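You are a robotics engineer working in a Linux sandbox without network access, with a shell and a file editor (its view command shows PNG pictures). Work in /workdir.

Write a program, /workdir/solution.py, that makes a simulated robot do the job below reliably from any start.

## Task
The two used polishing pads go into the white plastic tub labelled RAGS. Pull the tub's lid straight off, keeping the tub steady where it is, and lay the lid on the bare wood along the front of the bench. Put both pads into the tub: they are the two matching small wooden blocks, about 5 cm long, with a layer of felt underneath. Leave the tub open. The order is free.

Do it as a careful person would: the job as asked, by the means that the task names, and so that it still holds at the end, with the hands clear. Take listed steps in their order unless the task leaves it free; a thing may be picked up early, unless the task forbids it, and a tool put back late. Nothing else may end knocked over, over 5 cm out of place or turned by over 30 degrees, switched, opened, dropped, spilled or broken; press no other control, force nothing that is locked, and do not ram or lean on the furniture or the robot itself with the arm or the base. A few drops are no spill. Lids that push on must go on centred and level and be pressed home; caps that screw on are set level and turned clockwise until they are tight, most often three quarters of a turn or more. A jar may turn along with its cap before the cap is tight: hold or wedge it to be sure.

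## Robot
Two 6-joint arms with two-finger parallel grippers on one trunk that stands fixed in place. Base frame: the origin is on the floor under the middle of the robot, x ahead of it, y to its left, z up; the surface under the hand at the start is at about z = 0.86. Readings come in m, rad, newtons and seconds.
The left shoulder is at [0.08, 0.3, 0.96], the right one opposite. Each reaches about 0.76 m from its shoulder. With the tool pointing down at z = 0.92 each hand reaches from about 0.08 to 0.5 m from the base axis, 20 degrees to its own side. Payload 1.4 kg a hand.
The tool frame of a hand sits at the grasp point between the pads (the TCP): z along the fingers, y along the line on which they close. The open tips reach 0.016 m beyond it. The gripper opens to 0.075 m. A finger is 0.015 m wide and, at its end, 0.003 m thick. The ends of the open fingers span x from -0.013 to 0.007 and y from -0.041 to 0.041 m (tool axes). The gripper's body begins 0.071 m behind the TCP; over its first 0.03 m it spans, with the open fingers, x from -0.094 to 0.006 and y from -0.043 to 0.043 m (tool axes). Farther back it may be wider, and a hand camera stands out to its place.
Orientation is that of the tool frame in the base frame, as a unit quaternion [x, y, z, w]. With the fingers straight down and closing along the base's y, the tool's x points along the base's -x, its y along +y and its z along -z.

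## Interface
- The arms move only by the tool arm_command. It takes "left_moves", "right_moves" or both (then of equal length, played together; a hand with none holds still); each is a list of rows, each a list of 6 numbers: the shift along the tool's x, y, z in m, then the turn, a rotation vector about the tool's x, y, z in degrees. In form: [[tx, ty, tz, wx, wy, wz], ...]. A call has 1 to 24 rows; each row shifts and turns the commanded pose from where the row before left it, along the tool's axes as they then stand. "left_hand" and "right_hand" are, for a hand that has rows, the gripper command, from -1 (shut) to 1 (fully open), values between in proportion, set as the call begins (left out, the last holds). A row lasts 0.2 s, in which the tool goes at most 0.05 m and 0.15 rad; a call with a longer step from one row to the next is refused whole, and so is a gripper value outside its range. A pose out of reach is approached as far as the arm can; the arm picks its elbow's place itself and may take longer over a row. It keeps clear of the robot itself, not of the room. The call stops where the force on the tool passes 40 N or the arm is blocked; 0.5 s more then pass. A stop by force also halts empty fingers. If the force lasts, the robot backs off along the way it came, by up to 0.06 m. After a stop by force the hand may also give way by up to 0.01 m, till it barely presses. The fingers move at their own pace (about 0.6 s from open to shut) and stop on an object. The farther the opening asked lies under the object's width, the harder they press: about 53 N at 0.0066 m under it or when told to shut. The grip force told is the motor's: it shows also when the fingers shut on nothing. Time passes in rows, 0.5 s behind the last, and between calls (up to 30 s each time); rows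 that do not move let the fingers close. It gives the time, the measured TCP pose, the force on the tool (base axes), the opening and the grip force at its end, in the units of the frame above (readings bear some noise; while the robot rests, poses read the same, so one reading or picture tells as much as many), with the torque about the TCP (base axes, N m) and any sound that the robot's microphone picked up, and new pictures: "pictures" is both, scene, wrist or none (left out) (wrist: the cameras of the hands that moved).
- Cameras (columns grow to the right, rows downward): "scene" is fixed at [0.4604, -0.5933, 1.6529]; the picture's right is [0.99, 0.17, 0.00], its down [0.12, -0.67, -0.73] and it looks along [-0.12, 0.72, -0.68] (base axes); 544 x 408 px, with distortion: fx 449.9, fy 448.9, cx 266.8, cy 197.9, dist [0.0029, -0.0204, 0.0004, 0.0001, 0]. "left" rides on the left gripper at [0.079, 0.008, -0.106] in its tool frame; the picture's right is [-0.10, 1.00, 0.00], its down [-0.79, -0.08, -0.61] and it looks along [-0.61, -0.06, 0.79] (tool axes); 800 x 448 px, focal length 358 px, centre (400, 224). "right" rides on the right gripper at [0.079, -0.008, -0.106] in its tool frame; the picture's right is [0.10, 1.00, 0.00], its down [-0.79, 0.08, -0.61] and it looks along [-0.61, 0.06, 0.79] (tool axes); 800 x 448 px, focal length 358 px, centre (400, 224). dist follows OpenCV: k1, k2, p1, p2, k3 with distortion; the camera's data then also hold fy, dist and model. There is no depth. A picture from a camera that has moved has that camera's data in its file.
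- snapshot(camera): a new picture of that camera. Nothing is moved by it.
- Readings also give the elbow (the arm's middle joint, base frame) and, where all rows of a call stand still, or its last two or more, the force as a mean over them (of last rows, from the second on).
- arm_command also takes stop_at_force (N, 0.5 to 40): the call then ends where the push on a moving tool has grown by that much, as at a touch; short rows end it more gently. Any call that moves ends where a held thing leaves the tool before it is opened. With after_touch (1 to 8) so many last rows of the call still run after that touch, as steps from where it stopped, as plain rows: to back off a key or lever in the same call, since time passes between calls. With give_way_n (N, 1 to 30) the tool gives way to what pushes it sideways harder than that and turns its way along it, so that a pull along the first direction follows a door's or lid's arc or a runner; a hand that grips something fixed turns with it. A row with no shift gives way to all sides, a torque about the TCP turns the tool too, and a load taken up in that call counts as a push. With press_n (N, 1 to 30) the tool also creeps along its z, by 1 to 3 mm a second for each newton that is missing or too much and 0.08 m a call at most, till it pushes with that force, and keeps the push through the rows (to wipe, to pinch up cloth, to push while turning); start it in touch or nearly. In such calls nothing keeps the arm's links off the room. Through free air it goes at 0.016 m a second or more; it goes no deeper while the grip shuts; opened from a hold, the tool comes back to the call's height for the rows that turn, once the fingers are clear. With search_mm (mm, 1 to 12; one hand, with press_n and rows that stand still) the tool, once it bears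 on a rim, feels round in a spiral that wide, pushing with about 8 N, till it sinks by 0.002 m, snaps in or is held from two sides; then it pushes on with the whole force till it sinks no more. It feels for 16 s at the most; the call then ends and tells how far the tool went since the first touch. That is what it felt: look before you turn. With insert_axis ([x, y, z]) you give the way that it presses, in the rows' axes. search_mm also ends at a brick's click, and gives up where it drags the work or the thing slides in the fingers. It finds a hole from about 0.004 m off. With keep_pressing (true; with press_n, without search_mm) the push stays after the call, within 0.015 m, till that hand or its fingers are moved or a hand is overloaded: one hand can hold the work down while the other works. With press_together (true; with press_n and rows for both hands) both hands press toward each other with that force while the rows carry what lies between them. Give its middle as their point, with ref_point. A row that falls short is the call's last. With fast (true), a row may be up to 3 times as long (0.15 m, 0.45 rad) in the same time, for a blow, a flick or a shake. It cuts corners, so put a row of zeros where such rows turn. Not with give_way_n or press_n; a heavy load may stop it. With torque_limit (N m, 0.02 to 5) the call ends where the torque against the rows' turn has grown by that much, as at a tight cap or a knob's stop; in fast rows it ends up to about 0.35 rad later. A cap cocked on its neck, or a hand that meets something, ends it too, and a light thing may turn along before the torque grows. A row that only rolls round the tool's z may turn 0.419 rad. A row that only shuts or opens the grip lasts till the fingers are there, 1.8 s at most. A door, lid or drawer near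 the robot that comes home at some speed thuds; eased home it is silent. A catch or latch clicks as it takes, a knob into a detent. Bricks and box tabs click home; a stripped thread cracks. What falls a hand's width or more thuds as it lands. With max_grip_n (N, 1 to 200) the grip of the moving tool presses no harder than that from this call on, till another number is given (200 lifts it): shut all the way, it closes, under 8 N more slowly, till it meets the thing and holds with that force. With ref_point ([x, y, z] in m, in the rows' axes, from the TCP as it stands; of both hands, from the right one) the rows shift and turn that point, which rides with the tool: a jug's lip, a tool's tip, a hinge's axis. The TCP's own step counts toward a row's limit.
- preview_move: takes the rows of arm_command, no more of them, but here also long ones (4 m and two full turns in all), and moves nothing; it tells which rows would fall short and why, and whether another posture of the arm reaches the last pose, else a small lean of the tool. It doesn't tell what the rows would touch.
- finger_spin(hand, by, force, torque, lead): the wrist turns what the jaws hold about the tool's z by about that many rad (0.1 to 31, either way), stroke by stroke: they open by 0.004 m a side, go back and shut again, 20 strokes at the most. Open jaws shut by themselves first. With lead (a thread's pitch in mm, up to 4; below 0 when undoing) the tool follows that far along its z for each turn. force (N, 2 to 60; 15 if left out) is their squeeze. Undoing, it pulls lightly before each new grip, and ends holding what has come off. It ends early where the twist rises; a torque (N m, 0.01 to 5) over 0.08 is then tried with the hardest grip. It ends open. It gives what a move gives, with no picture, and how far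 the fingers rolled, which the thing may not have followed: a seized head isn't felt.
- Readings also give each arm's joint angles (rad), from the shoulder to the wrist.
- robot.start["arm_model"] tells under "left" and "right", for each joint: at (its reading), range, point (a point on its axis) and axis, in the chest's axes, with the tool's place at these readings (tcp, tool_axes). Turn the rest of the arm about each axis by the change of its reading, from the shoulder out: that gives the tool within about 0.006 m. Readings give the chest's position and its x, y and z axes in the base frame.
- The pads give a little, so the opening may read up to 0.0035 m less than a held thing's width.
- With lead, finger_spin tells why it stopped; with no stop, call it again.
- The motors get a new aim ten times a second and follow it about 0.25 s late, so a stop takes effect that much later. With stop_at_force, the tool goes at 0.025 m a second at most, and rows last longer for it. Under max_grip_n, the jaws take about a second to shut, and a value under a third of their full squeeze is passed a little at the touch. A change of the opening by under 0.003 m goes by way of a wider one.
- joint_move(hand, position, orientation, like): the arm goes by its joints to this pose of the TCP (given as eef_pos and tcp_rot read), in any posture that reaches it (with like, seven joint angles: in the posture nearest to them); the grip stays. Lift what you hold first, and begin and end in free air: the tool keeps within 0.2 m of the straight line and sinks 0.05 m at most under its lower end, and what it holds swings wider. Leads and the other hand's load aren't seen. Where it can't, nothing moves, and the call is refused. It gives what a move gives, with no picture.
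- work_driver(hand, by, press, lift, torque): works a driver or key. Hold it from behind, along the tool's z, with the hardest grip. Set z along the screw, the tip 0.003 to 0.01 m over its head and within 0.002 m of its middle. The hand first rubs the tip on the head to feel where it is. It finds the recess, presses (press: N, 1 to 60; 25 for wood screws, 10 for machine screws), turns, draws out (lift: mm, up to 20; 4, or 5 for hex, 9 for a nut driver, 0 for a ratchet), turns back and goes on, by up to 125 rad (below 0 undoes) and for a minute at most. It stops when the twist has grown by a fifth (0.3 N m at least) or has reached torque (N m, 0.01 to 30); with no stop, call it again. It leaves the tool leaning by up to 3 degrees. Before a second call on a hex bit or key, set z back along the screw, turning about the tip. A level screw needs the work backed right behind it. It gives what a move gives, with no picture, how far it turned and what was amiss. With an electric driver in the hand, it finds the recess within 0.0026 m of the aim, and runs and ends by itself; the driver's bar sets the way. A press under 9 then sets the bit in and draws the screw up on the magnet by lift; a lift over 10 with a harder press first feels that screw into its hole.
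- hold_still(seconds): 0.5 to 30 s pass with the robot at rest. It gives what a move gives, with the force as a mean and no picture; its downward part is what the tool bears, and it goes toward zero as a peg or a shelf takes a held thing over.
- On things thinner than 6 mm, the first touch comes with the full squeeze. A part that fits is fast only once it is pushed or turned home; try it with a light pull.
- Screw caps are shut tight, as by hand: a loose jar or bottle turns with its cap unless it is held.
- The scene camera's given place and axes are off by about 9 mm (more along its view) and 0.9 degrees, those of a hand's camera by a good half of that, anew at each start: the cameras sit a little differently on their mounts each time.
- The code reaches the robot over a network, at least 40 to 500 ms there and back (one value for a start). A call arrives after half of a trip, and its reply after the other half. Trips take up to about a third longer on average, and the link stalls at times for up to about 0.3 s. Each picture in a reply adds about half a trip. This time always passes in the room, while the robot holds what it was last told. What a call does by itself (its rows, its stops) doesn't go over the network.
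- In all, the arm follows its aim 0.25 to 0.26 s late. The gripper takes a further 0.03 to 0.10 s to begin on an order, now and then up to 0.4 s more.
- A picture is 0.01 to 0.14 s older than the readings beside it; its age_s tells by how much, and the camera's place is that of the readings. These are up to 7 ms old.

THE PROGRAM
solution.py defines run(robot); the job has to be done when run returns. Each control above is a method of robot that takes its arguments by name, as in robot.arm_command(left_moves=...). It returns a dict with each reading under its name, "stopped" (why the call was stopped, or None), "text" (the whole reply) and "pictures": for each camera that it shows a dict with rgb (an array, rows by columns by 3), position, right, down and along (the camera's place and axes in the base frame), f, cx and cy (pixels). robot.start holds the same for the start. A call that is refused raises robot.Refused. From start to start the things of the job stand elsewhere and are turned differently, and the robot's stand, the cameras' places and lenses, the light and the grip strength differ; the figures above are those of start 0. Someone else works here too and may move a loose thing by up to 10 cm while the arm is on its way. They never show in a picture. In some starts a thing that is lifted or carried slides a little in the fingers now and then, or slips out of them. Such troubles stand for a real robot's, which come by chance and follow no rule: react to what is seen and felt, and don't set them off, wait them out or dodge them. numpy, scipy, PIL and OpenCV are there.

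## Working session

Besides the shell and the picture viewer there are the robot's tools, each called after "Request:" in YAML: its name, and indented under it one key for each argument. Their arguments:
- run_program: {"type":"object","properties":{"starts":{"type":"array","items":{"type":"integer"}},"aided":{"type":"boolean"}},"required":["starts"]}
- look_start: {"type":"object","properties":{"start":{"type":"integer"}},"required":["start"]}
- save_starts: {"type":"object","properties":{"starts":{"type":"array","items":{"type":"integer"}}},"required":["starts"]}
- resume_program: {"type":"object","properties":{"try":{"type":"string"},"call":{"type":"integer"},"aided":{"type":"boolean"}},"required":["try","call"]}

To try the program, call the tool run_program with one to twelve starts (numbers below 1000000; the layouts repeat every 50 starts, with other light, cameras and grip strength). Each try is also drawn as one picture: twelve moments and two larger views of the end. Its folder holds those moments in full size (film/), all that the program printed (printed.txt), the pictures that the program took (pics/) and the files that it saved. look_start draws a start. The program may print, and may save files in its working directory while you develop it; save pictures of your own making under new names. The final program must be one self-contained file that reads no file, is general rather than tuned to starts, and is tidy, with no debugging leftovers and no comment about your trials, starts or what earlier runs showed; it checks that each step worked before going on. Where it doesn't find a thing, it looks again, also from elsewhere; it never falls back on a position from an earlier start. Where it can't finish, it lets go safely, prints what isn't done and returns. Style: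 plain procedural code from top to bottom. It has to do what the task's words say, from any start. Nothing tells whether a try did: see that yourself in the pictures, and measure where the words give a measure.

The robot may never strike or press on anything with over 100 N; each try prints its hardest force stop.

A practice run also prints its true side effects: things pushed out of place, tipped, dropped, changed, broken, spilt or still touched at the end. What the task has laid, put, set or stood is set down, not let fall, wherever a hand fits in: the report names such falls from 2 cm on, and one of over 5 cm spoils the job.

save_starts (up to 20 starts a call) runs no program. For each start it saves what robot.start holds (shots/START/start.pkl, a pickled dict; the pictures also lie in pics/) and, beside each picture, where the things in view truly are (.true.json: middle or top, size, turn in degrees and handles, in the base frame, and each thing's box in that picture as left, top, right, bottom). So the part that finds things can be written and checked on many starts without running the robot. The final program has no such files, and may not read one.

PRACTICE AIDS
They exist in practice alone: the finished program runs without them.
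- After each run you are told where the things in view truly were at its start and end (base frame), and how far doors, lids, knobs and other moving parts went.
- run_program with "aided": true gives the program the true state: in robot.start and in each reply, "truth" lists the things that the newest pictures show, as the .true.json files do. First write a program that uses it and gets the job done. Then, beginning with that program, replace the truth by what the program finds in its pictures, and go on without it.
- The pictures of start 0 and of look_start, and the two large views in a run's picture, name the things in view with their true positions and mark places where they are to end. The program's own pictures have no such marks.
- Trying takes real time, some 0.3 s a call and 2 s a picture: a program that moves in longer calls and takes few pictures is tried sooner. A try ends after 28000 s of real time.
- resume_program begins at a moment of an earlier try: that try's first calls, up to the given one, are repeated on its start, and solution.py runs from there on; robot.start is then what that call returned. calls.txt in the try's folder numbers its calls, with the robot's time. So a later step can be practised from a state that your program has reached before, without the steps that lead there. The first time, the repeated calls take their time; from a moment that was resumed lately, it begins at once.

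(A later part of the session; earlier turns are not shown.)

View /workdir/runs/104_start258/film.png

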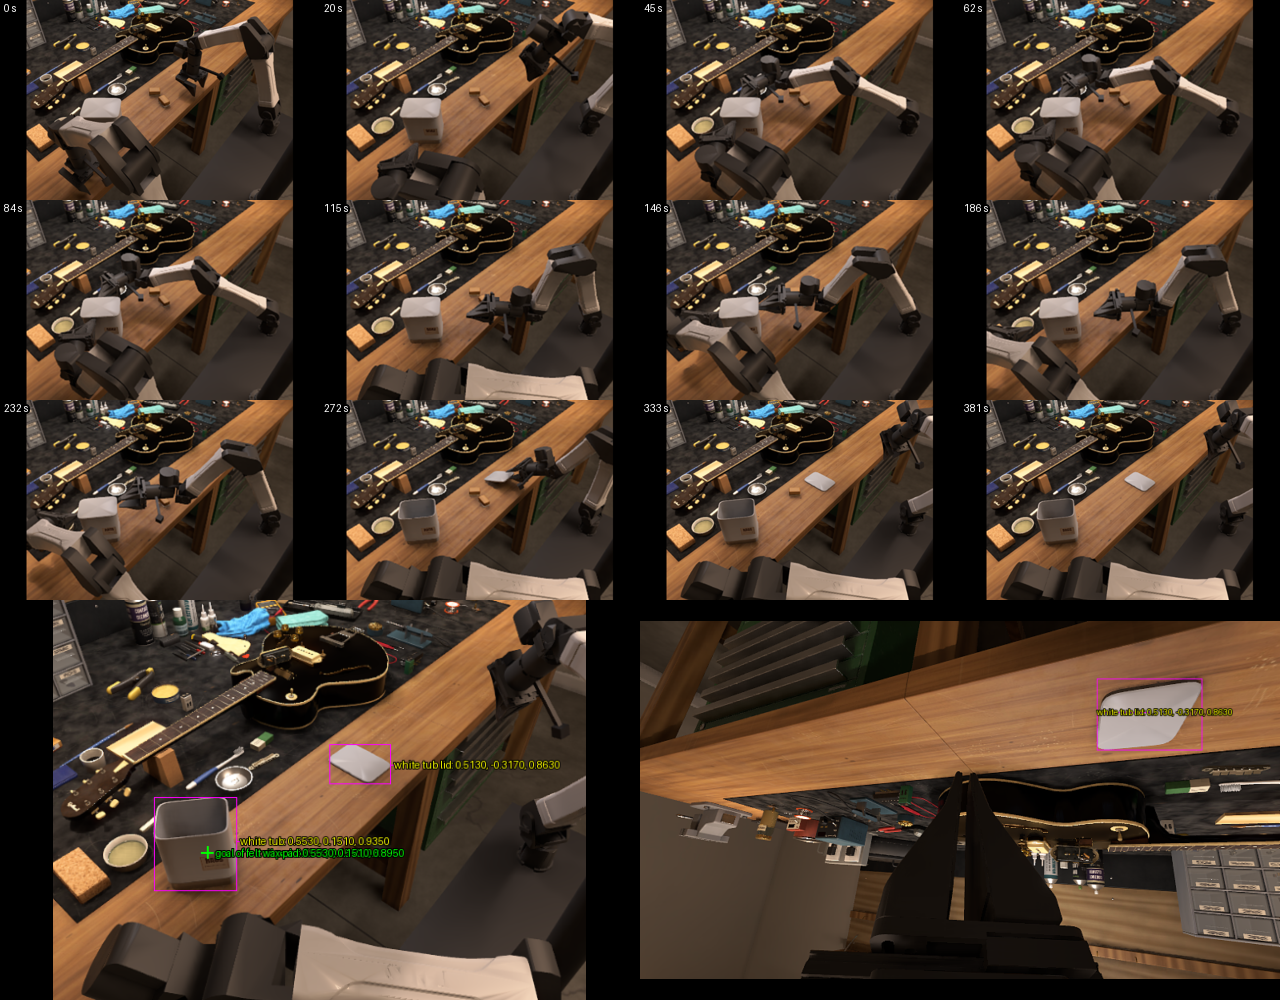

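Request:
run_program:
  starts: [263,264,266,268,269,270,271,273,277,278,279,280]

```text
start 263: the program ran to its end; ended at 212 s after 102 calls; force stops 0; side effects: none; picture: runs/105_start263/film.png
truly, at the start (base frame, m): white tub middle [0.54, 0.072, 0.935], turned -164.0 degrees; felt oil pad middle [0.586, -0.053, 0.874], turned -115.0 degrees; felt wax pad middle [0.45, -0.045, 0.874], turned 23.0 degrees; white tub lid middle [0.54, 0.072, 1.014], turned -164.0 degrees; oil dish middle [0.695, 0.23, 0.874], turned -90.0 degrees; sanding block middle [0.715, 0.32, 0.878], turned -2.0 degrees; first new fret middle [0.667, 0.515, 0.894], slid to 0.0 (shut 0.0, open 0.002); second new fret middle [0.701, 0.515, 0.894], slid to 0.0 (shut 0.0, open 0.002); bone nut blank middle [0.735, 0.145, 0.866], turned -82.0 degrees; pickup screw middle [0.688, -0.065, 0.869], turned -77.0 degrees; pickup screw middle [0.699, -0.068, 0.869], turned -109.0 degrees; steel screw dish middle [0.695, -0.065, 0.872], turned -90.0 degrees; practice fingerboard middle [0.745, 0.515, 0.875], turned -90.0 degrees; D tuning key middle [0.799, 0.215, 0.905], turned to -0.0 degrees (shut 0.0, open 360.0); fret hammer middle [0.775, 0.425, 0.87], turned 0.0 degrees; A tuning key middle [0.799, 0.18, 0.914], turned to -0.0 degrees (shut 0.0, open 360.0)
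truly, at the end (base frame, m): white tub middle [0.537, 0.078, 0.935], turned -164.0 degrees; bench front strip top [0.505, -0.6, 0.86], turned -90.0 degrees; white tub lid middle [0.515, -0.207, 0.863], turned 108.0 degrees
truly, parts that move: first new fret slides from 0 (shut) to 2 (open) mm: 0 at the start, 0 to 0 on the way, 0 at the end; second new fret slides from 0 (shut) to 2 (open) mm: 0 at the start, 0 to 0 on the way, 0 at the end; D tuning key turns from 0 (shut) to 360 (open) degrees: -0 at the start, -0 to -0 on the way, -0 at the end; A tuning key turns from 0 (shut) to 360 (open) degrees: -0 at the start, -0 to -0 on the way, -0 at the end; low E tuning key turns from 0 (shut) to 360 (open) degrees: -0 at the start, -0 to -0 on the way, -0 at the end; pickup selector switch turns from -22 (shut) to 22 (open) degrees: -0 at the start, -0 to -0 on the way, -0 at the end; high E tuning key turns from 0 (shut) to 360 (open) degrees: 0 at the start, 0 to 0 on the way, 0 at the end

start 264: the program ran to its end; ended at 230 s after 127 calls; force stops 0; side effects: none; picture: runs/105_start264/film.png
truly, at the start (base frame, m): white tub middle [0.609, 0.063, 0.935], turned -11.0 degrees; bench front strip top [0.605, -0.55, 0.86], turned -90.0 degrees; felt oil pad middle [0.685, -0.065, 0.874], turned -164.0 degrees; felt wax pad middle [0.549, -0.109, 0.874], turned -127.0 degrees; white tub lid middle [0.609, 0.063, 1.014], turned -11.0 degrees; oil dish middle [0.795, 0.28, 0.874], turned -90.0 degrees; sanding block middle [0.815, 0.37, 0.878], turned -2.0 degrees; guitar bridge middle [0.795, -0.115, 0.869], turned -10.0 degrees
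truly, at the end (base frame, m): white tub middle [0.616, 0.067, 0.935], turned -10.0 degrees; bench front strip top [0.605, -0.55, 0.86], turned -90.0 degrees; white tub lid middle [0.61, -0.282, 0.863], turned -91.0 degrees
truly, parts that move: pickup selector switch turns from -22 (shut) to 22 (open) degrees: -0 at the start, -0 to -0 on the way, -0 at the end; A tuning key turns from 0 (shut) to 360 (open) degrees: -0 at the start, -0 to -0 on the way, -0 at the end; D tuning key turns from 0 (shut) to 360 (open) degrees: -0 at the start, -0 to -0 on the way, -0 at the end; first new fret slides from 0 (shut) to 2 (open) mm: 0 at the start, 0 to 0 on the way, 0 at the end; low E tuning key turns from 0 (shut) to 360 (open) degrees: -0 at the start, -0 to -0 on the way, -0 at the end

start 266: the program ran to its end; ended at 228 s after 118 calls; force stops 0; side effects: none; picture: runs/105_start266/film.png
truly, at the start (base frame, m): white tub middle [0.485, 0.048, 0.935], turned -18.0 degrees; felt oil pad middle [0.545, -0.129, 0.874], turned -75.0 degrees; felt wax pad middle [0.412, -0.102, 0.874], turned -20.0 degrees; guitar bridge middle [0.645, -0.215, 0.869], turned -10.0 degrees; sanding block middle [0.665, 0.27, 0.878], turned -2.0 degrees; oil dish middle [0.645, 0.18, 0.874], turned -90.0 degrees; white tub lid middle [0.485, 0.048, 1.014], turned -18.0 degrees; green buffing compound bar middle [0.703, -0.268, 0.871], turned -84.0 degrees; steel screw dish middle [0.645, -0.115, 0.872], turned -90.0 degrees; pickup selector switch middle [0.7, -0.384, 0.967], turned to -0.0 degrees (shut -22.0, open 22.0); practice fingerboard middle [0.695, 0.465, 0.875], turned -90.0 degrees; bone nut blank middle [0.685, 0.095, 0.866],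 turned -82.0 degrees; fret hammer middle [0.725, 0.375, 0.87], turned 0.0 degrees; old toothbrush middle [0.715, -0.12, 0.871], turned -88.0 degrees; D tuning key middle [0.749, 0.165, 0.905], turned to -0.0 degrees (shut 0.0, open 360.0); A tuning key middle [0.749, 0.13, 0.914], turned to -0.0 degrees (shut 0.0, open 360.0)
truly, at the end (base frame, m): white tub middle [0.488, 0.054, 0.935], turned -17.0 degrees; bench front strip top [0.455, -0.65, 0.86], turned -90.0 degrees; felt oil pad middle [0.511, 0.036, 0.878], turned -29.0 degrees; felt wax pad middle [0.467, 0.073, 0.89], turned 37.0 degrees; white tub lid middle [0.457, -0.277, 0.863], turned -80.0 degrees
truly, parts that move: pickup selector switch turns from -22 (shut) to 22 (open) degrees: -0 at the start, -0 to -0 on the way, -0 at the end; D tuning key turns from 0 (shut) to 360 (open) degrees: -0 at the start, -0 to -0 on the way, -0 at the end; A tuning key turns from 0 (shut) to 360 (open) degrees: -0 at the start, -0 to -0 on the way, -0 at the end; first new fret slides from 0 (shut) to 2 (open) mm: 0 at the start, 0 to 0 on the way, 0 at the end; second new fret slides from 0 (shut) to 2 (open) mm: 0 at the start, 0 to 0 on the way, 0 at the end; low E tuning key turns from 0 (shut) to 360 (open) degrees: -0 at the start, -0 to -0 on the way, -0 at the end; high E tuning key turns from 0 (shut) to 360 (open) degrees: 0 at the start, 0 to 0 on the way, 0 at the end; bass thumbwheel turns from 0 (shut) to 360 (open) degrees: 0 at the start, 0 to 0 on the way, 0 at the end

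start 268: the program ran to its end; ended at 203 s after 103 calls; force stops 0; side effects: none; picture: runs/105_start268/film.png
truly, at the start (base frame, m): white tub middle [0.497, 0.088, 0.935], turned -120.0 degrees; bench front strip top [0.455, -0.65, 0.86], turned -90.0 degrees; felt oil pad middle [0.482, -0.079, 0.874], turned 43.0 degrees; felt wax pad middle [0.379, -0.277, 0.874], turned -97.0 degrees; white tub lid middle [0.497, 0.088, 1.014], turned -120.0 degrees; sanding block middle [0.665, 0.27, 0.878], turned -2.0 degrees; oil dish middle [0.645, 0.18, 0.874], turned -90.0 degrees; guitar bridge middle [0.645, -0.215, 0.869], turned -10.0 degrees; pickup screw middle [0.638, -0.115, 0.869], turned -77.0 degrees; steel screw dish middle [0.645, -0.115, 0.872], turned -90.0 degrees; pickup screw middle [0.649, -0.118, 0.869], turned -109.0 degrees; green buffing compound bar middle [0.703, -0.268, 0.871], turned -84.0 degrees
truly, at the end (base frame, m): white tub middle [0.503, 0.097, 0.935], turned -119.0 degrees; bench front strip top [0.455, -0.65, 0.86], turned -90.0 degrees; felt wax pad middle [0.504, 0.063, 0.88], turned -140.0 degrees; white tub lid middle [0.463, 0.362, 0.863], turned -146.0 degrees
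truly, parts that move: first new fret slides from 0 (shut) to 2 (open) mm: 0 at the start, 0 to 0 on the way, 0 at the end; second new fret slides from 0 (shut) to 2 (open) mm: 0 at the start, 0 to 0 on the way, 0 at the end; low E tuning key turns from 0 (shut) to 360 (open) degrees: -0 at the start, -0 to -0 on the way, -0 at the end; third new fret slides from 0 (shut) to 2 (open) mm: 0 at the start, 0 to 0 on the way, 0 at the end; A tuning key turns from 0 (shut) to 360 (open) degrees: -0 at the start, -0 to -0 on the way, -0 at the end; pickup selector switch turns from -22 (shut) to 22 (open) degrees: -0 at the start, -0 to -0 on the way, -0 at the end; high E tuning key turns from 0 (shut) to 360 (open) degrees: 0 at the start, 0 to 0 on the way, 0 at the end

start 269: the program ran to its end; ended at 254 s after 117 calls; force stops 0; side effects: none; picture: runs/105_start269/film.png
truly, at the start (base frame, m): white tub middle [0.528, -0.015, 0.935], turned -163.0 degrees; felt oil pad middle [0.577, -0.125, 0.874], turned 85.0 degrees; felt wax pad middle [0.421, -0.131, 0.874], turned -103.0 degrees; guitar bridge middle [0.695, -0.215, 0.869], turned -10.0 degrees; sanding block middle [0.715, 0.27, 0.878], turned -2.0 degrees; oil dish middle [0.695, 0.18, 0.874], turned -90.0 degrees; white tub lid middle [0.528, -0.015, 1.014], turned -163.0 degrees; steel screw dish middle [0.695, -0.115, 0.872], turned -90.0 degrees; green buffing compound bar middle [0.753, -0.268, 0.871], turned -84.0 degrees; pickup selector switch middle [0.75, -0.384, 0.967], turned to -0.0 degrees (shut -22.0, open 22.0); practice fingerboard middle [0.745, 0.465, 0.875], turned -90.0 degrees; bone nut blank middle [0.735, 0.095, 0.866], turned -82.0 degrees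; fret hammer middle [0.775, 0.375, 0.87], turned 0.0 degrees; old toothbrush middle [0.765, -0.12, 0.871], turned -88.0 degrees; D tuning key middle [0.799, 0.165, 0.905], turned to -0.0 degrees (shut 0.0, open 360.0); A tuning key middle [0.799, 0.13, 0.914], turned to -0.0 degrees (shut 0.0, open 360.0)
truly, at the end (base frame, m): white tub middle [0.533, -0.019, 0.935], turned -163.0 degrees; bench front strip top [0.505, -0.65, 0.86], turned -90.0 degrees; felt oil pad middle [0.562, -0.027, 0.903], turned 37.0 degrees; felt wax pad middle [0.548, -0.005, 0.878], turned -131.0 degrees; white tub lid middle [0.499, 0.195, 0.863], turned -92.0 degrees
truly, parts that move: pickup selector switch turns from -22 (shut) to 22 (open) degrees: -0 at the start, -0 to -0 on the way, -0 at the end; D tuning key turns from 0 (shut) to 360 (open) degrees: -0 at the start, -0 to -0 on the way, -0 at the end; A tuning key turns from 0 (shut) to 360 (open) degrees: -0 at the start, -0 to -0 on the way, -0 at the end; low E tuning key turns from 0 (shut) to 360 (open) degrees: -0 at the start, -0 to -0 on the way, -0 at the end; G tuning key turns from 0 (shut) to 360 (open) degrees: 0 at the start, 0 to 0 on the way, 0 at the end

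start 270: the program ran to its end; ended at 223 s after 107 calls; force stops 0; side effects: none; picture: runs/105_start270/film.png
truly, at the start (base frame, m): white tub middle [0.542, 0.087, 0.935], turned -109.0 degrees; felt oil pad middle [0.58, -0.065, 0.874], turned -12.0 degrees; felt wax pad middle [0.457, -0.178, 0.874], turned 122.0 degrees; white tub lid middle [0.542, 0.087, 1.014], turned -109.0 degrees; guitar bridge middle [0.695, -0.115, 0.869], turned -10.0 degrees; pickup selector switch middle [0.75, -0.284, 0.967], turned to -0.0 degrees (shut -22.0, open 22.0); steel screw dish middle [0.695, -0.015, 0.872], turned -90.0 degrees; practice fingerboard middle [0.745, 0.565, 0.875], turned -90.0 degrees
truly, at the end (base frame, m): white tub middle [0.547, 0.095, 0.935], turned -110.0 degrees; bench front strip top [0.505, -0.55, 0.86], turned -90.0 degrees; felt wax pad middle [0.521, 0.106, 0.89], turned -57.0 degrees; white tub lid middle [0.51, 0.335, 0.863], turned -145.0 degrees
truly, parts that move: pickup selector switch turns from -22 (shut) to 22 (open) degrees: -0 at the start, -0 to -0 on the way, -0 at the end; first new fret slides from 0 (shut) to 2 (open) mm: 0 at the start, 0 to 0 on the way, 0 at the end; second new fret slides from 0 (shut) to 2 (open) mm: 0 at the start, 0 to 0 on the way, 0 at the end; third new fret slides from 0 (shut) to 2 (open) mm: 0 at the start, 0 to 0 on the way, 0 at the end; high E tuning key turns from 0 (shut) to 360 (open) degrees: 0 at the start, 0 to 0 on the way, 0 at the end; D tuning key turns from 0 (shut) to 360 (open) degrees: -0 at the start, -0 to -0 on the way, -0 at the end; low E tuning key turns from 0 (shut) to 360 (open) degrees: -0 at the start, -0 to -0 on the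 way, -0 at the end; A tuning key turns from 0 (shut) to 360 (open) degrees: -0 at the start, -0 to -0 on the way, -0 at the end

start 271: the program ran to its end; ended at 202 s after 100 calls; force stops 0; side effects: none; picture: runs/105_start271/film.png
truly, at the start (base frame, m): white tub middle [0.487, -0.035, 0.935], turned -140.0 degrees; felt oil pad middle [0.472, -0.2, 0.874], turned -175.0 degrees; felt wax pad middle [0.537, -0.166, 0.874], turned 92.0 degrees; sanding block middle [0.665, 0.22, 0.878], turned -2.0 degrees; steel screw dish middle [0.645, -0.165, 0.872], turned -90.0 degrees; oil dish middle [0.645, 0.13, 0.874], turned -90.0 degrees; white tub lid middle [0.487, -0.035, 1.014], turned -140.0 degrees; practice fingerboard middle [0.695, 0.415, 0.875], turned -90.0 degrees; fret hammer middle [0.725, 0.325, 0.87], turned 0.0 degrees; bone nut blank middle [0.685, 0.045, 0.866], turned -82.0 degrees; D tuning key middle [0.749, 0.115, 0.905], turned to -0.0 degrees (shut 0.0, open 360.0); A tuning key middle [0.749, 0.08, 0.914], turned to -0.0 degrees (shut 0.0, open 360.0)
truly, at the end (base frame, m): white tub middle [0.49, -0.041, 0.935], turned -142.0 degrees; bench front strip top [0.455, -0.7, 0.86], turned -90.0 degrees; white tub lid middle [0.561, 0.236, 0.866], turned -92.0 degrees
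truly, parts that move: D tuning key turns from 0 (shut) to 360 (open) degrees: -0 at the start, -0 to -0 on the way, -0 at the end; A tuning key turns from 0 (shut) to 360 (open) degrees: -0 at the start, -0 to -0 on the way, -0 at the end; first new fret slides from 0 (shut) to 2 (open) mm: 0 at the start, 0 to 0 on the way, 0 at the end; second new fret slides from 0 (shut) to 2 (open) mm: 0 at the start, 0 to 0 on the way, 0 at the end; pickup selector switch turns from -22 (shut) to 22 (open) degrees: -0 at the start, -0 to -0 on the way, -0 at the end; low E tuning key turns from 0 (shut) to 360 (open) degrees: -0 at the start, -0 to -0 on the way, -0 at the end; high E tuning key turns from 0 (shut) to 360 (open) degrees: 0 at the start, 0 to 0 on the way, 0 at the end; B tuning key turns from 0 (shut) to 360 (open) degrees: 0 at the start, 0 to 0 on the way, 0 at the end

start 273: the program ran to its end; ended at 204 s after 109 calls; force stops 0; side effects: none; picture: runs/105_start273/film.png
truly, at the start (base frame, m): white tub middle [0.491, 0.05, 0.935], turned -115.0 degrees; bench front strip top [0.455, -0.6, 0.86], turned -90.0 degrees; felt oil pad middle [0.498, -0.124, 0.874], turned 135.0 degrees; felt wax pad middle [0.415, -0.104, 0.874], turned -162.0 degrees; oil dish middle [0.645, 0.23, 0.874], turned -90.0 degrees; sanding block middle [0.665, 0.32, 0.878], turned -2.0 degrees; guitar bridge middle [0.645, -0.165, 0.869], turned -10.0 degrees; white tub lid middle [0.491, 0.05, 1.014], turned -115.0 degrees; green buffing compound bar middle [0.703, -0.218, 0.871], turned -84.0 degrees; bone nut blank middle [0.685, 0.145, 0.866], turned -82.0 degrees; pickup screw middle [0.638, -0.065, 0.869], turned -77.0 degrees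; pickup screw middle [0.649, -0.068, 0.869], turned -109.0 degrees; steel screw dish middle [0.645, -0.065, 0.872], turned -90.0 degrees; D tuning key middle [0.749, 0.215, 0.905], turned to -0.0 degrees (shut 0.0, open 360.0); practice fingerboard middle [0.695, 0.515, 0.875], turned -90.0 degrees; fret hammer middle [0.725, 0.425, 0.87], turned 0.0 degrees
truly, at the end (base frame, m): white tub middle [0.494, 0.058, 0.935], turned -113.0 degrees; bench front strip top [0.455, -0.6, 0.86], turned -90.0 degrees; felt wax pad middle [0.507, 0.03, 0.88], turned -126.0 degrees; white tub lid middle [0.462, -0.271, 0.863], turned -111.0 degrees
truly, parts that move: D tuning key turns from 0 (shut) to 360 (open) degrees: -0 at the start, -0 to -0 on the way, -0 at the end; A tuning key turns from 0 (shut) to 360 (open) degrees: -0 at the start, -0 to -0 on the way, -0 at the end; bass thumbwheel turns from 0 (shut) to 360 (open) degrees: 0 at the start, 0 to 0 on the way, 0 at the end; first new fret slides from 0 (shut) to 2 (open) mm: 0 at the start, 0 to 0 on the way, 0 at the end; second new fret slides from 0 (shut) to 2 (open) mm: 0 at the start, 0 to 0 on the way, 0 at the end; pickup selector switch turns from -22 (shut) to 22 (open) degrees: -0 at the start, -0 to -0 on the way, -0 at the end; low E tuning key turns from 0 (shut) to 360 (open) degrees: -0 at the start, -0 to -0 on the way, -0 at the end

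start 277: the program ran to its end; ended at 231 s after 116 calls; force stops 0; side effects: none; picture: runs/105_start277/film.png
truly, at the start (base frame, m): white tub middle [0.564, 0.064, 0.935], turned -101.0 degrees; felt oil pad middle [0.523, -0.092, 0.874], turned 165.0 degrees; felt wax pad middle [0.591, -0.125, 0.874], turned 82.0 degrees; oil dish middle [0.695, 0.23, 0.874], turned -90.0 degrees; white tub lid middle [0.564, 0.064, 1.014], turned -101.0 degrees; sanding block middle [0.715, 0.32, 0.878], turned -2.0 degrees; guitar bridge middle [0.695, -0.165, 0.869], turned -10.0 degrees; green buffing compound bar middle [0.753, -0.218, 0.871], turned -84.0 degrees; bone nut blank middle [0.735, 0.145, 0.866], turned -82.0 degrees; steel screw dish middle [0.695, -0.065, 0.872], turned -90.0 degrees; D tuning key middle [0.799, 0.215, 0.905], turned to -0.0 degrees (shut 0.0, open 360.0); practice fingerboard middle [0.745, 0.515, 0.875], turned -90.0 degrees; A tuning key middle [0.799, 0.18, 0.914], turned to -0.0 degrees (shut 0.0, open 360.0); fret hammer middle [0.775, 0.425, 0.87], turned 0.0 degrees; low E tuning key middle [0.799, 0.145, 0.922], turned to -0.0 degrees (shut 0.0, open 360.0); old toothbrush middle [0.765, -0.07, 0.871], turned -88.0 degrees
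truly, at the end (base frame, m): white tub middle [0.567, 0.071, 0.935], turned -102.0 degrees; bench front strip top [0.505, -0.6, 0.86], turned -90.0 degrees; felt oil pad middle [0.592, 0.095, 0.88], turned 97.0 degrees; white tub lid middle [0.515, 0.3, 0.863], turned -146.0 degrees
truly, parts that move: D tuning key turns from 0 (shut) to 360 (open) degrees: -0 at the start, -0 to -0 on the way, -0 at the end; A tuning key turns from 0 (shut) to 360 (open) degrees: -0 at the start, -0 to -0 on the way, -0 at the end; low E tuning key turns from 0 (shut) to 360 (open) degrees: -0 at the start, -0 to -0 on the way, -0 at the end; G tuning key turns from 0 (shut) to 360 (open) degrees: 0 at the start, 0 to 0 on the way, 0 at the end; pickup selector switch turns from -22 (shut) to 22 (open) degrees: -0 at the start, -0 to -0 on the way, -0 at the end

start 278: the program ran to its end; ended at 214 s after 115 calls; force stops 0; side effects: none; picture: runs/105_start278/film.png
truly, at the start (base frame, m): white tub middle [0.526, 0.101, 0.935], turned 10.0 degrees; felt oil pad middle [0.516, -0.067, 0.874], turned 119.0 degrees; felt wax pad middle [0.413, -0.082, 0.874], turned 34.0 degrees; white tub lid middle [0.526, 0.101, 1.014], turned 10.0 degrees; guitar bridge middle [0.695, -0.215, 0.869], turned -10.0 degrees; steel screw dish middle [0.695, -0.115, 0.872], turned -90.0 degrees; green buffing compound bar middle [0.753, -0.268, 0.871], turned -84.0 degrees
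truly, at the end (base frame, m): white tub middle [0.536, 0.105, 0.935], turned 13.0 degrees; bench front strip top [0.505, -0.65, 0.86], turned -90.0 degrees; felt wax pad middle [0.512, 0.092, 0.89], turned -16.0 degrees; white tub lid middle [0.509, -0.262, 0.863], turned -85.0 degrees
truly, parts that move: A tuning key turns from 0 (shut) to 360 (open) degrees: -0 at the start, -0 to -0 on the way, -0 at the end; D tuning key turns from 0 (shut) to 360 (open) degrees: -0 at the start, -0 to -0 on the way, -0 at the end; pickup selector switch turns from -22 (shut) to 22 (open) degrees: -0 at the start, -0 to -0 on the way, -0 at the end; first new fret slides from 0 (shut) to 2 (open) mm: 0 at the start, 0 to 0 on the way, 0 at the end; second new fret slides from 0 (shut) to 2 (open) mm: 0 at the start, 0 to 0 on the way, 0 at the end; low E tuning key turns from 0 (shut) to 360 (open) degrees: -0 at the start, -0 to -0 on the way, -0 at the end

start 279: the program ran to its end; ended at 225 s after 114 calls; force stops 0; side effects: none; picture: runs/105_start279/film.png
truly, at the start (base frame, m): white tub middle [0.513, 0.145, 0.935], turned 93.0 degrees; felt oil pad middle [0.406, -0.235, 0.874], turned 159.0 degrees; felt wax pad middle [0.443, -0.111, 0.874], turned -76.0 degrees; white tub lid middle [0.513, 0.145, 1.014], turned 93.0 degrees; sanding block middle [0.665, 0.27, 0.878], turned -2.0 degrees; oil dish middle [0.645, 0.18, 0.874], turned -90.0 degrees; bone nut blank middle [0.685, 0.095, 0.866], turned -82.0 degrees; fret hammer middle [0.725, 0.375, 0.87], turned 0.0 degrees; D tuning key middle [0.749, 0.165, 0.905], turned to -0.0 degrees (shut 0.0, open 360.0); steel screw dish middle [0.645, -0.115, 0.872], turned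 -90.0 degrees; A tuning key middle [0.749, 0.13, 0.914], turned to -0.0 degrees (shut 0.0, open 360.0)
truly, at the end (base frame, m): white tub middle [0.516, 0.15, 0.935], turned 94.0 degrees; bench front strip top [0.455, -0.65, 0.86], turned -90.0 degrees; felt oil pad middle [0.495, 0.127, 0.89], turned -5.0 degrees; felt wax pad middle [0.503, 0.184, 0.89], turned 127.0 degrees; white tub lid middle [0.461, -0.373, 0.863], turned 11.0 degrees
truly, parts that move: D tuning key turns from 0 (shut) to 360 (open) degrees: -0 at the start, -0 to -0 on the way, -0 at the end; A tuning key turns from 0 (shut) to 360 (open) degrees: -0 at the start, -0 to -0 on the way, -0 at the end; first new fret slides from 0 (shut) to 2 (open) mm: 0 at the start, 0 to 0 on the way, 0 at the end; second new fret slides from 0 (shut) to 2 (open) mm: 0 at the start, 0 to 0 on the way, 0 at the end; low E tuning key turns from 0 (shut) to 360 (open) degrees: -0 at the start, -0 to -0 on the way, -0 at the end; pickup selector switch turns from -22 (shut) to 22 (open) degrees: -0 at the start, -0 to -0 on the way, -0 at the end

start 280: the program ran to its end; ended at 231 s after 128 calls; force stops 0; side effects: none; picture: runs/105_start280/film.png
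truly, at the start (base frame, m): white tub middle [0.455, 0.147, 0.935], turned 76.0 degrees; bench front strip top [0.455, -0.65, 0.86], turned -90.0 degrees; felt oil pad middle [0.456, -0.092, 0.874], turned -20.0 degrees; felt wax pad middle [0.412, -0.252, 0.874], turned 151.0 degrees; white tub lid middle [0.455, 0.147, 1.014], turned 76.0 degrees; practice fingerboard middle [0.695, 0.465, 0.875], turned -90.0 degrees; guitar bridge middle [0.645, -0.215, 0.869], turned -10.0 degrees; bone nut blank middle [0.685, 0.095, 0.866], turned -82.0 degrees; steel screw dish middle [0.645, -0.115, 0.872], turned -90.0 degrees; green buffing compound bar middle [0.703, -0.268, 0.871], turned -84.0 degrees
truly, at the end (base frame, m): white tub middle [0.465, 0.149, 0.935], turned 84.0 degrees; bench front strip top [0.455, -0.65, 0.86], turned -90.0 degrees; felt oil pad middle [0.488, 0.155, 0.88], turned 77.0 degrees; felt wax pad middle [0.446, 0.168, 0.88], turned -98.0 degrees; white tub lid middle [0.451, -0.381, 0.863], turned 12.0 degrees
truly, parts that move: A tuning key turns from 0 (shut) to 360 (open) degrees: -0 at the start, -0 to -0 on the way, -0 at the end; D tuning key turns from 0 (shut) to 360 (open) degrees: -0 at the start, -0 to -0 on the way, -0 at the end; low E tuning key turns from 0 (shut) to 360 (open) degrees: -0 at the start, -0 to -0 on the way, -0 at the end; pickup selector switch turns from -22 (shut) to 22 (open) degrees: -0 at the start, -0 to -0 on the way, -0 at the end
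```

```bash
cd /workdir; python3 - <<'E'
from PIL import Image, ImageDraw
import glob
fs=sorted(glob.glob('runs/105_start271/pics/*_scene.png'))
print(fs)
ims=[Image.open(f) for f in fs]
W=544;H=408
n=len(ims)
m=Image.new('RGB',(W*3,H*((n+2)//3)))
for i,im in enumerate(ims):
    ImageDraw.Draw(im).text((5,5),fs[i].split('/')[-1],fill=(255,255,0)); m.paste(im,((i%3)*W,(i//3)*H))
m.save('dev/m271.png')
E
grep -n snapshot runs/105_start271/calls.txt | tr '\n' ';'; ls runs/105_start271/pics | grep png | tr '\n' ' '
```

```text
['runs/105_start271/pics/000_scene.png', 'runs/105_start271/pics/001_scene.png', 'runs/105_start271/pics/006_scene.png', 'runs/105_start271/pics/074_scene.png', 'runs/105_start271/pics/097_scene.png', 'runs/105_start271/pics/121_scene.png']
1:1 0.3 s snapshot;5:5 7.7 s snapshot;7:7 11.4 s snapshot;10:10 23.9 s snapshot;11:11 27.0 s snapshot;14:14 33.4 s snapshot;15:15 34.2 s snapshot;47:47 81.4 s snapshot;58:58 107.5 s snapshot;60:60 111.5 s snapshot;62:62 118.6 s snapshot;64:64 121.1 s snapshot;70:70 131.2 s snapshot;77:77 149.8 s snapshot;79:79 153.6 s snapshot;81:81 158.9 s snapshot;83:83 161.7 s snapshot;90:90 173.5 s snapshot;97:97 192.8 s snapshot;99:99 196.6 s snapshot;000_left.png 000_right.png 000_scene.png 001_scene.png 006_scene.png 008_right.png 012_left.png 013_right.png 018_left.png 019_right.png 059_left.png 074_scene.png 076_right.png 079_right.png 081_right.png 088_right.png 097_scene.png 099_right.png 102_right.png 104_right.png 112_right.png 121_scene.png 123_right.png 
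```

View /workdir/dev/m271.png

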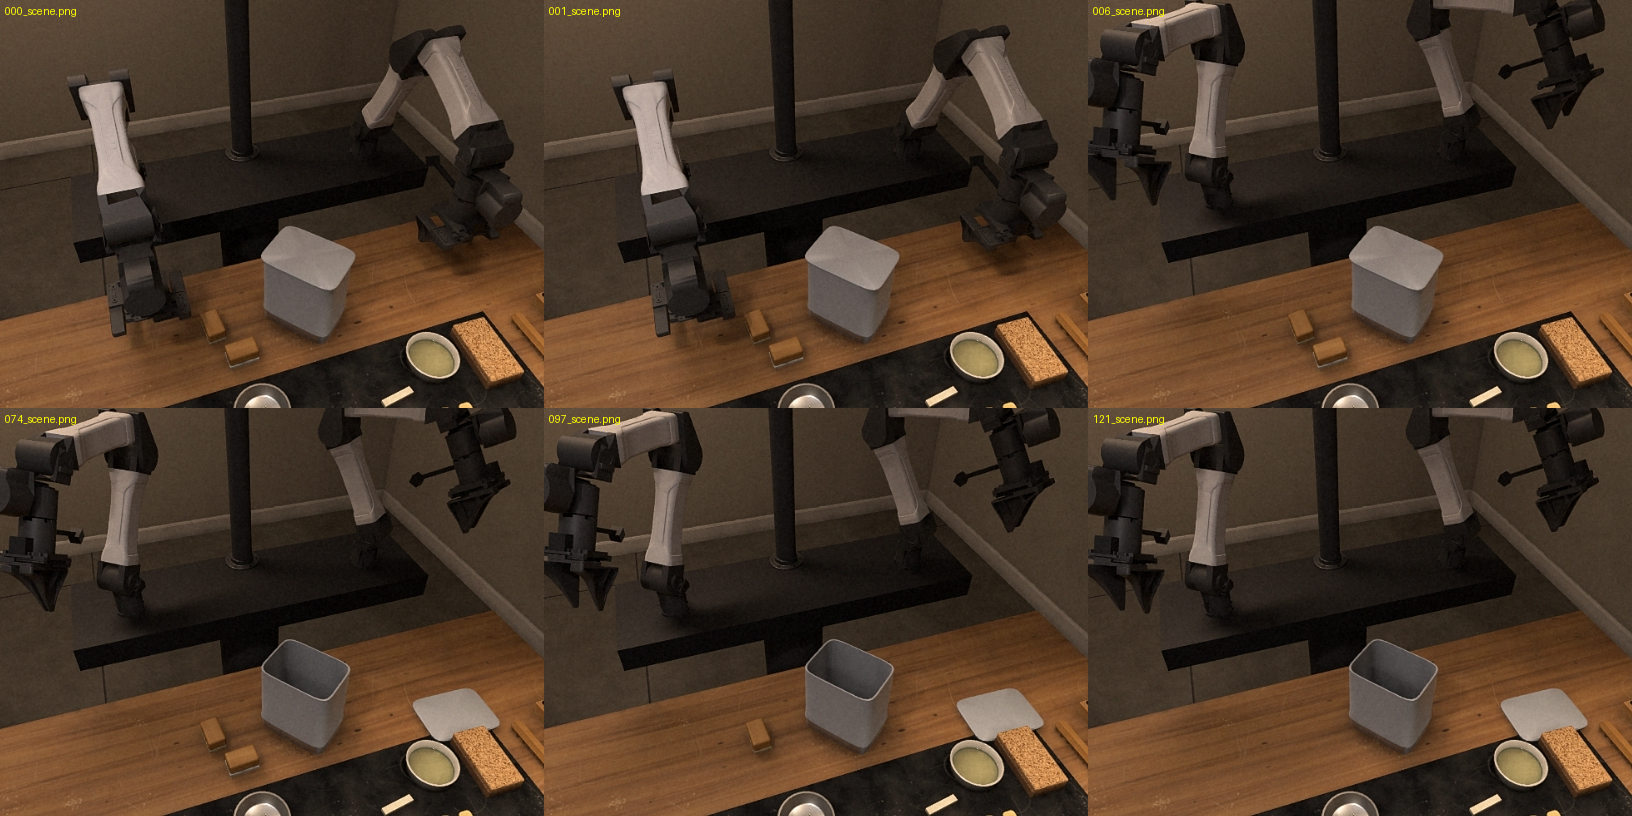

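View /workdir/runs/105_start271/film.png

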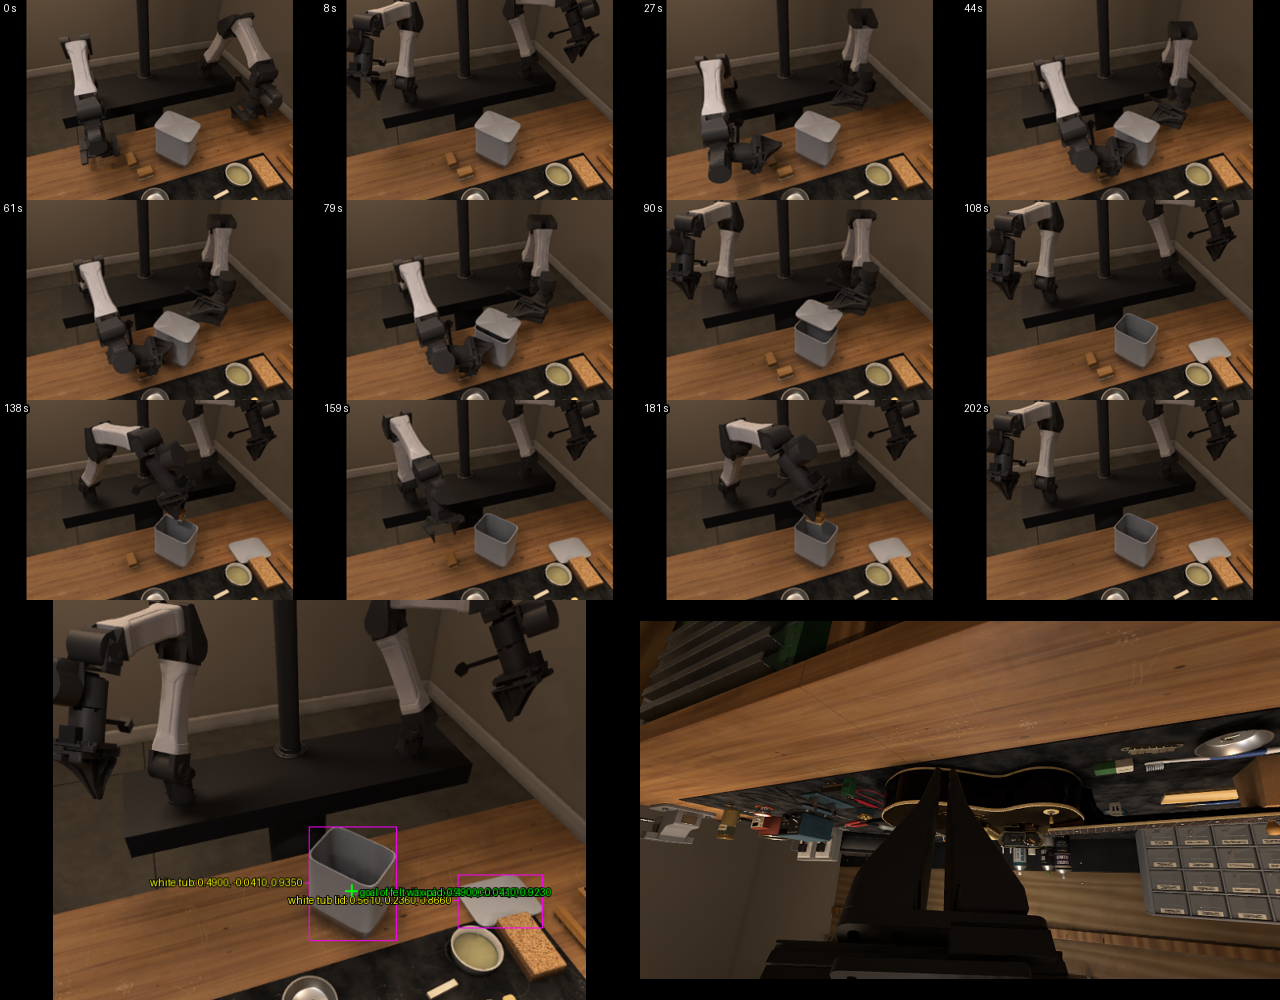

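```bash
cd /workdir; grep -n "^def " src/c_vision.py; sed -n '/^def make_view/,/^def /p;/^def find_strip/,/^def /p;/^def wood_colour/,/^def /p;/^def bench_grid/,/^def /p;/^def in_sight/,/^def /p;/^def hide_robot/,/^def /p' src/c_vision.py; cat runs/105_start271/pics/001_scene.json; cat dev/lib.py | head -40; ls shots | tr '\n' ' '
```

```text
8:def camera_pose(picture):
13:def project(view, points, camera=None):
22:def sample(image, pixels):
29:def in_sight(view, pixels):
36:def make_view(picture):
50:def hide_robot(s, view, own_hand, depth):
68:def hide_tub(view, tub):
78:def rounded_loop(half, corner, height, counts=(14, 9, 5)):
92:def prism_edges(eye, loops, body, heights, counts=(14, 9, 5)):
110:def tub_edges(eye, top):
115:def shut_tub_edges(eye):
119:def open_tub_edges(eye):
123:def lid_edges(eye):
127:def pad_edges(eye):
133:def finger_edges(opening):
149:def nudged(camera, step):
154:def edge_pixels(view, points, directions, camera):
161:def edge_strength(gx, gy, nx, ny):
167:def edge_profiles(view, pixels, normals, reach):
174:def nearest_edges(view, pixels, normals, reach):
184:def edge_jacobian(view, points, normals, camera):
191:def fit_camera(view, edges, camera, step, reaches, doubt):
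211:def edge_maps(view, grain):
221:def edge_votes(maps, pixels, normals):
228:def rough_fits(view, maps, edges, camera, reach, grain, rolls, shifts):
248:def camera_at(view, thing):
254:def standing_place(view, camera, height):
262:def outline_scores(view, maps, edges, places, yaw):
270:def search(view, edges, places, height, count=6):
298:def bench_grid(xs, ys):
302:def find_strip(view):
322:def wood_colour(s, view):
329:def lidlike(view, wood, places):
336:def padlike(view, wood, places):
346:def find_pads(s, view, places, least):
def in_sight(view, pixels):
    """Which pixel positions lie in the picture and aren't covered by the robot."""
    size = np.array(view.hidden.shape[::-1])
    whole = np.clip(pixels, 0, size - 1).astype(int)
    return ((pixels > 2) & (pixels < size - 3)).all(-1) & (view.hidden[whole[..., 1], whole[..., 0]] == 0)


def make_view(picture):
def make_view(picture):
    """A picture with its camera model, its colour gradients and the maps that tell wood from plastic."""
    rgb = cv2.GaussianBlur(picture["rgb"].astype(np.float32), (0, 0), 0.9)
    red, green, blue = np.moveaxis(np.log(rgb + 5), -1, 0)
    yellow = green - blue
    tone = np.dstack([np.log(rgb + 25), 1.2 * yellow * rgb[..., 1] / (rgb[..., 1] + 12)])
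    return SimpleNamespace(
        camera=camera_pose(picture), lens=picture.get("dist", (0, 0)),
        focal=np.array([picture["f"], picture.get("fy", picture["f"])]),
        centre=np.array([picture["cx"], picture["cy"]]),
        gx=cv2.Sobel(tone, cv2.CV_32F, 1, 0) / 8, gy=cv2.Sobel(tone, cv2.CV_32F, 0, 1) / 8,
        colour=np.dstack([yellow, red - blue, green]), hidden=np.zeros(yellow.shape, np.uint8))


def hide_robot(s, view, own_hand, depth):
def hide_robot(s, view, own_hand, depth):
    """Mark the pixels that are covered by parts of the robot nearer to the camera than depth."""
    t, R = view.camera
    for hand in SIDE:
        centres, radii = arm_spheres(hand, posture(s, hand), opening_of(s, hand), s.load[hand])
        distances = (centres - t) @ R[:, 2]
        pixels = np.clip(project(view, centres), -4000, 4000).astype(np.int32)
        doubt = 0.003 if hand == own_hand else 0.015
        if hand == own_hand or 0.05 < distances[0] < depth:
            for finger in (pixels[0:FINGER_POINTS:2], pixels[1:FINGER_POINTS:2]):
                hull = cv2.convexHull(finger.copy())
                cv2.fillConvexPoly(view.hidden, hull, 1)
                cv2.polylines(view.hidden, [hull], True, 1, int(2 * doubt * view.focal[0] / distances[0]))
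        for pixel, radius, distance in zip(pixels, radii, distances):
            if radius and radius + 0.02 < distance < depth:
                cv2.circle(view.hidden, pixel.tolist(), int((radius + doubt) * view.focal[0] / distance), 1, -1)


def hide_tub(view, tub):
def bench_grid(xs, ys):
    return np.column_stack(combinations(xs, ys, BENCH))


def find_strip(view):
def find_strip(view):
    """The x of the middle of the bare wood between the bench's edge and the mat, or None."""
    xs = np.arange(0.2, 0.9, 0.005)
    pixels = project(view, bench_grid(xs, np.arange(-0.6, 0.35, 0.01))).reshape(len(xs), -1, 2)
    seen = in_sight(view, pixels)
    known = seen.sum(1) > 8
    if known.sum() < 40:
        return None
    warm = [np.quantile(row[ok], 0.75) for row, ok in zip(sample(view.colour, pixels)[known, :, WARM], seen[known])]
    warm = np.interp(xs, xs[known], warm)
    depth = round(STRIP_DEPTH / 0.005) + 2
    best = 0.2, None
    for i in range(6, len(xs) - depth - 6):
        wood, mat, floor = warm[i:i + depth], warm[i + depth + 1:i + depth + 6], warm[i - 6:i - 1]
        contrast = wood.mean() + 0.5 * wood[-5:].mean() - 1.2 * mat.mean() - 0.3 * floor.mean()
        if contrast > best[0]:
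            best = contrast, xs[i] + STRIP_DEPTH / 2
    return best[1]


def wood_colour(s, view):
def wood_colour(s, view):
    """The median yellowness, warmth and brightness of the bare wood in a view."""
    pixels = project(view, bench_grid(s.strip + np.linspace(-0.08, 0.08, 9), np.arange(-0.5, 0.4, 0.02)))
    seen = in_sight(view, pixels)
    return np.median(sample(view.colour, pixels)[seen] if seen.any() else view.colour.reshape(-1, 3), axis=0)


def lidlike(view, wood, places):
{"position": [0.9794, -0.2735, 1.5976], "right": [0.315, 0.9491, 0.0], "down": [0.6102, -0.2025, -0.7659], "along": [-0.7269, 0.2413, -0.643], "f": 489.3, "cx": 266.8, "cy": 197.9, "fy": 488.2, "dist": [0.0029, -0.0204, 0.0004, 0.0001, 0], "model": "radial", "age_s": 0.023}import numpy as np, cv2, pickle, time
from scipy.spatial.transform import Rotation as Rot
np.set_printoptions(precision=4, suppress=True, linewidth=160)
UP=np.array([0,0,1.])
def unit(v):
    v=np.asarray(v,float); return v/np.linalg.norm(v)
def rv(v): return cv2.Rodrigues(np.asarray(v,float))[0]
def logR(R): return Rot.from_matrix(R).as_rotvec()
def frame(z,y):
    z=unit(z); y=unit(np.asarray(y,float)-z*np.dot(y,z)); return np.column_stack([np.cross(y,z),y,z])
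def hdir(a): return np.array([np.cos(a),np.sin(a),0.])
class Arm:
    def __init__(s,start,h):
        m=start['arm_model'][h]; k=[0,1,3,4,5,6]
        s.at=np.array(m['at'])[k]; s.rng=np.array(m['range'])[k]
        c=np.array(start['chest position'])
        s.pt=np.array(m['point'])[k]+c; s.ax=np.array([unit(m['axis'][i]) for i in k])
        s.p0=np.array(m['tcp'])+c; s.R0=Rot.from_matrix(np.array(m['tool_axes']).T).as_matrix()
    def fk(s,q):
        R=np.eye(3);t=np.zeros(3);P=[];A=[]
        for i in range(6):
            P.append(R@s.pt[i]+t);A.append(R@s.ax[i])
            r=rv(s.ax[i]*(q[i]-s.at[i]))
            t=t+R@(s.pt[i]-r@s.pt[i]);R=R@r
        return R@s.p0+t,R@s.R0,np.array(P),np.array(A)
    def ik(s,p,R,q0=None):
        q=(s.at if q0 is None else np.array(q0)).copy()
        for it in range(80):
            pp,RR,P,A=s.fk(q)
            e=np.r_[p-pp,0.2*logR(R@RR.T)]
            if np.linalg.norm(e)<1e-4: break
            J=np.vstack([np.cross(A,pp-P).T,0.2*A.T])
            d=J.T@np.linalg.solve(J@J.T+1e-4*np.eye(6),e)
            d*=min(1,0.4/np.abs(d).max())
            q=np.clip(q+d,s.rng[:,0],s.rng[:,1])
        return q,np.linalg.norm(e),min((q-s.rng[:,0]).min(),(s.rng[:,1]-q).min())
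def q7(q): return [float(v) for v in np.insert(q,2,0.)]
def meas(r,h): return np.array(r[h+'_eef_pos']),Rot.from_quat(r[h+'_tcp_rot']).as_matrix()
0 1 10 11 12 13 14 15 16 17 18 19 2 20 21 22 23 24 25 26 27 28 29 3 4 5 6 7 8 9 
```

Request:
save_starts:
  starts: [1030,1031,1032,1033,1034,1035,1036,1037,1038,1039,1040,1041,1042,1043,1044,1045,1046,1047,1048,1049]

```text
shots/1030: start.pkl, pics/000_scene.true.json, pics/000_right.true.json, pics/000_left.true.json
shots/1031: start.pkl, pics/000_scene.true.json, pics/000_right.true.json, pics/000_left.true.json
shots/1032: start.pkl, pics/000_scene.true.json, pics/000_right.true.json, pics/000_left.true.json
shots/1033: start.pkl, pics/000_scene.true.json, pics/000_right.true.json, pics/000_left.true.json
shots/1034: start.pkl, pics/000_scene.true.json, pics/000_right.true.json, pics/000_left.true.json
shots/1035: start.pkl, pics/000_scene.true.json, pics/000_right.true.json, pics/000_left.true.json
shots/1036: start.pkl, pics/000_scene.true.json, pics/000_right.true.json, pics/000_left.true.json
shots/1037: start.pkl, pics/000_scene.true.json, pics/000_right.true.json, pics/000_left.true.json
shots/1038: start.pkl, pics/000_scene.true.json, pics/000_right.true.json, pics/000_left.true.json
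shots/1039: start.pkl, pics/000_scene.true.json, pics/000_right.true.json, pics/000_left.true.json
shots/1040: start.pkl, pics/000_scene.true.json, pics/000_right.true.json, pics/000_left.true.json
shots/1041: start.pkl, pics/000_scene.true.json, pics/000_right.true.json, pics/000_left.true.json
shots/1042: start.pkl, pics/000_scene.true.json, pics/000_right.true.json, pics/000_left.true.json
shots/1043: start.pkl, pics/000_scene.true.json, pics/000_right.true.json, pics/000_left.true.json
shots/1044: start.pkl, pics/000_scene.true.json, pics/000_right.true.json, pics/000_left.true.json
shots/1045: start.pkl, pics/000_scene.true.json, pics/000_right.true.json, pics/000_left.true.json
shots/1046: start.pkl, pics/000_scene.true.json, pics/000_right.true.json, pics/000_left.true.json
shots/1047: start.pkl, pics/000_scene.true.json, pics/000_right.true.json, pics/000_left.true.json
shots/1048: start.pkl, pics/000_scene.true.json, pics/000_right.true.json, pics/000_left.true.json
shots/1049: start.pkl, pics/000_scene.true.json, pics/000_right.true.json, pics/000_left.true.json
```

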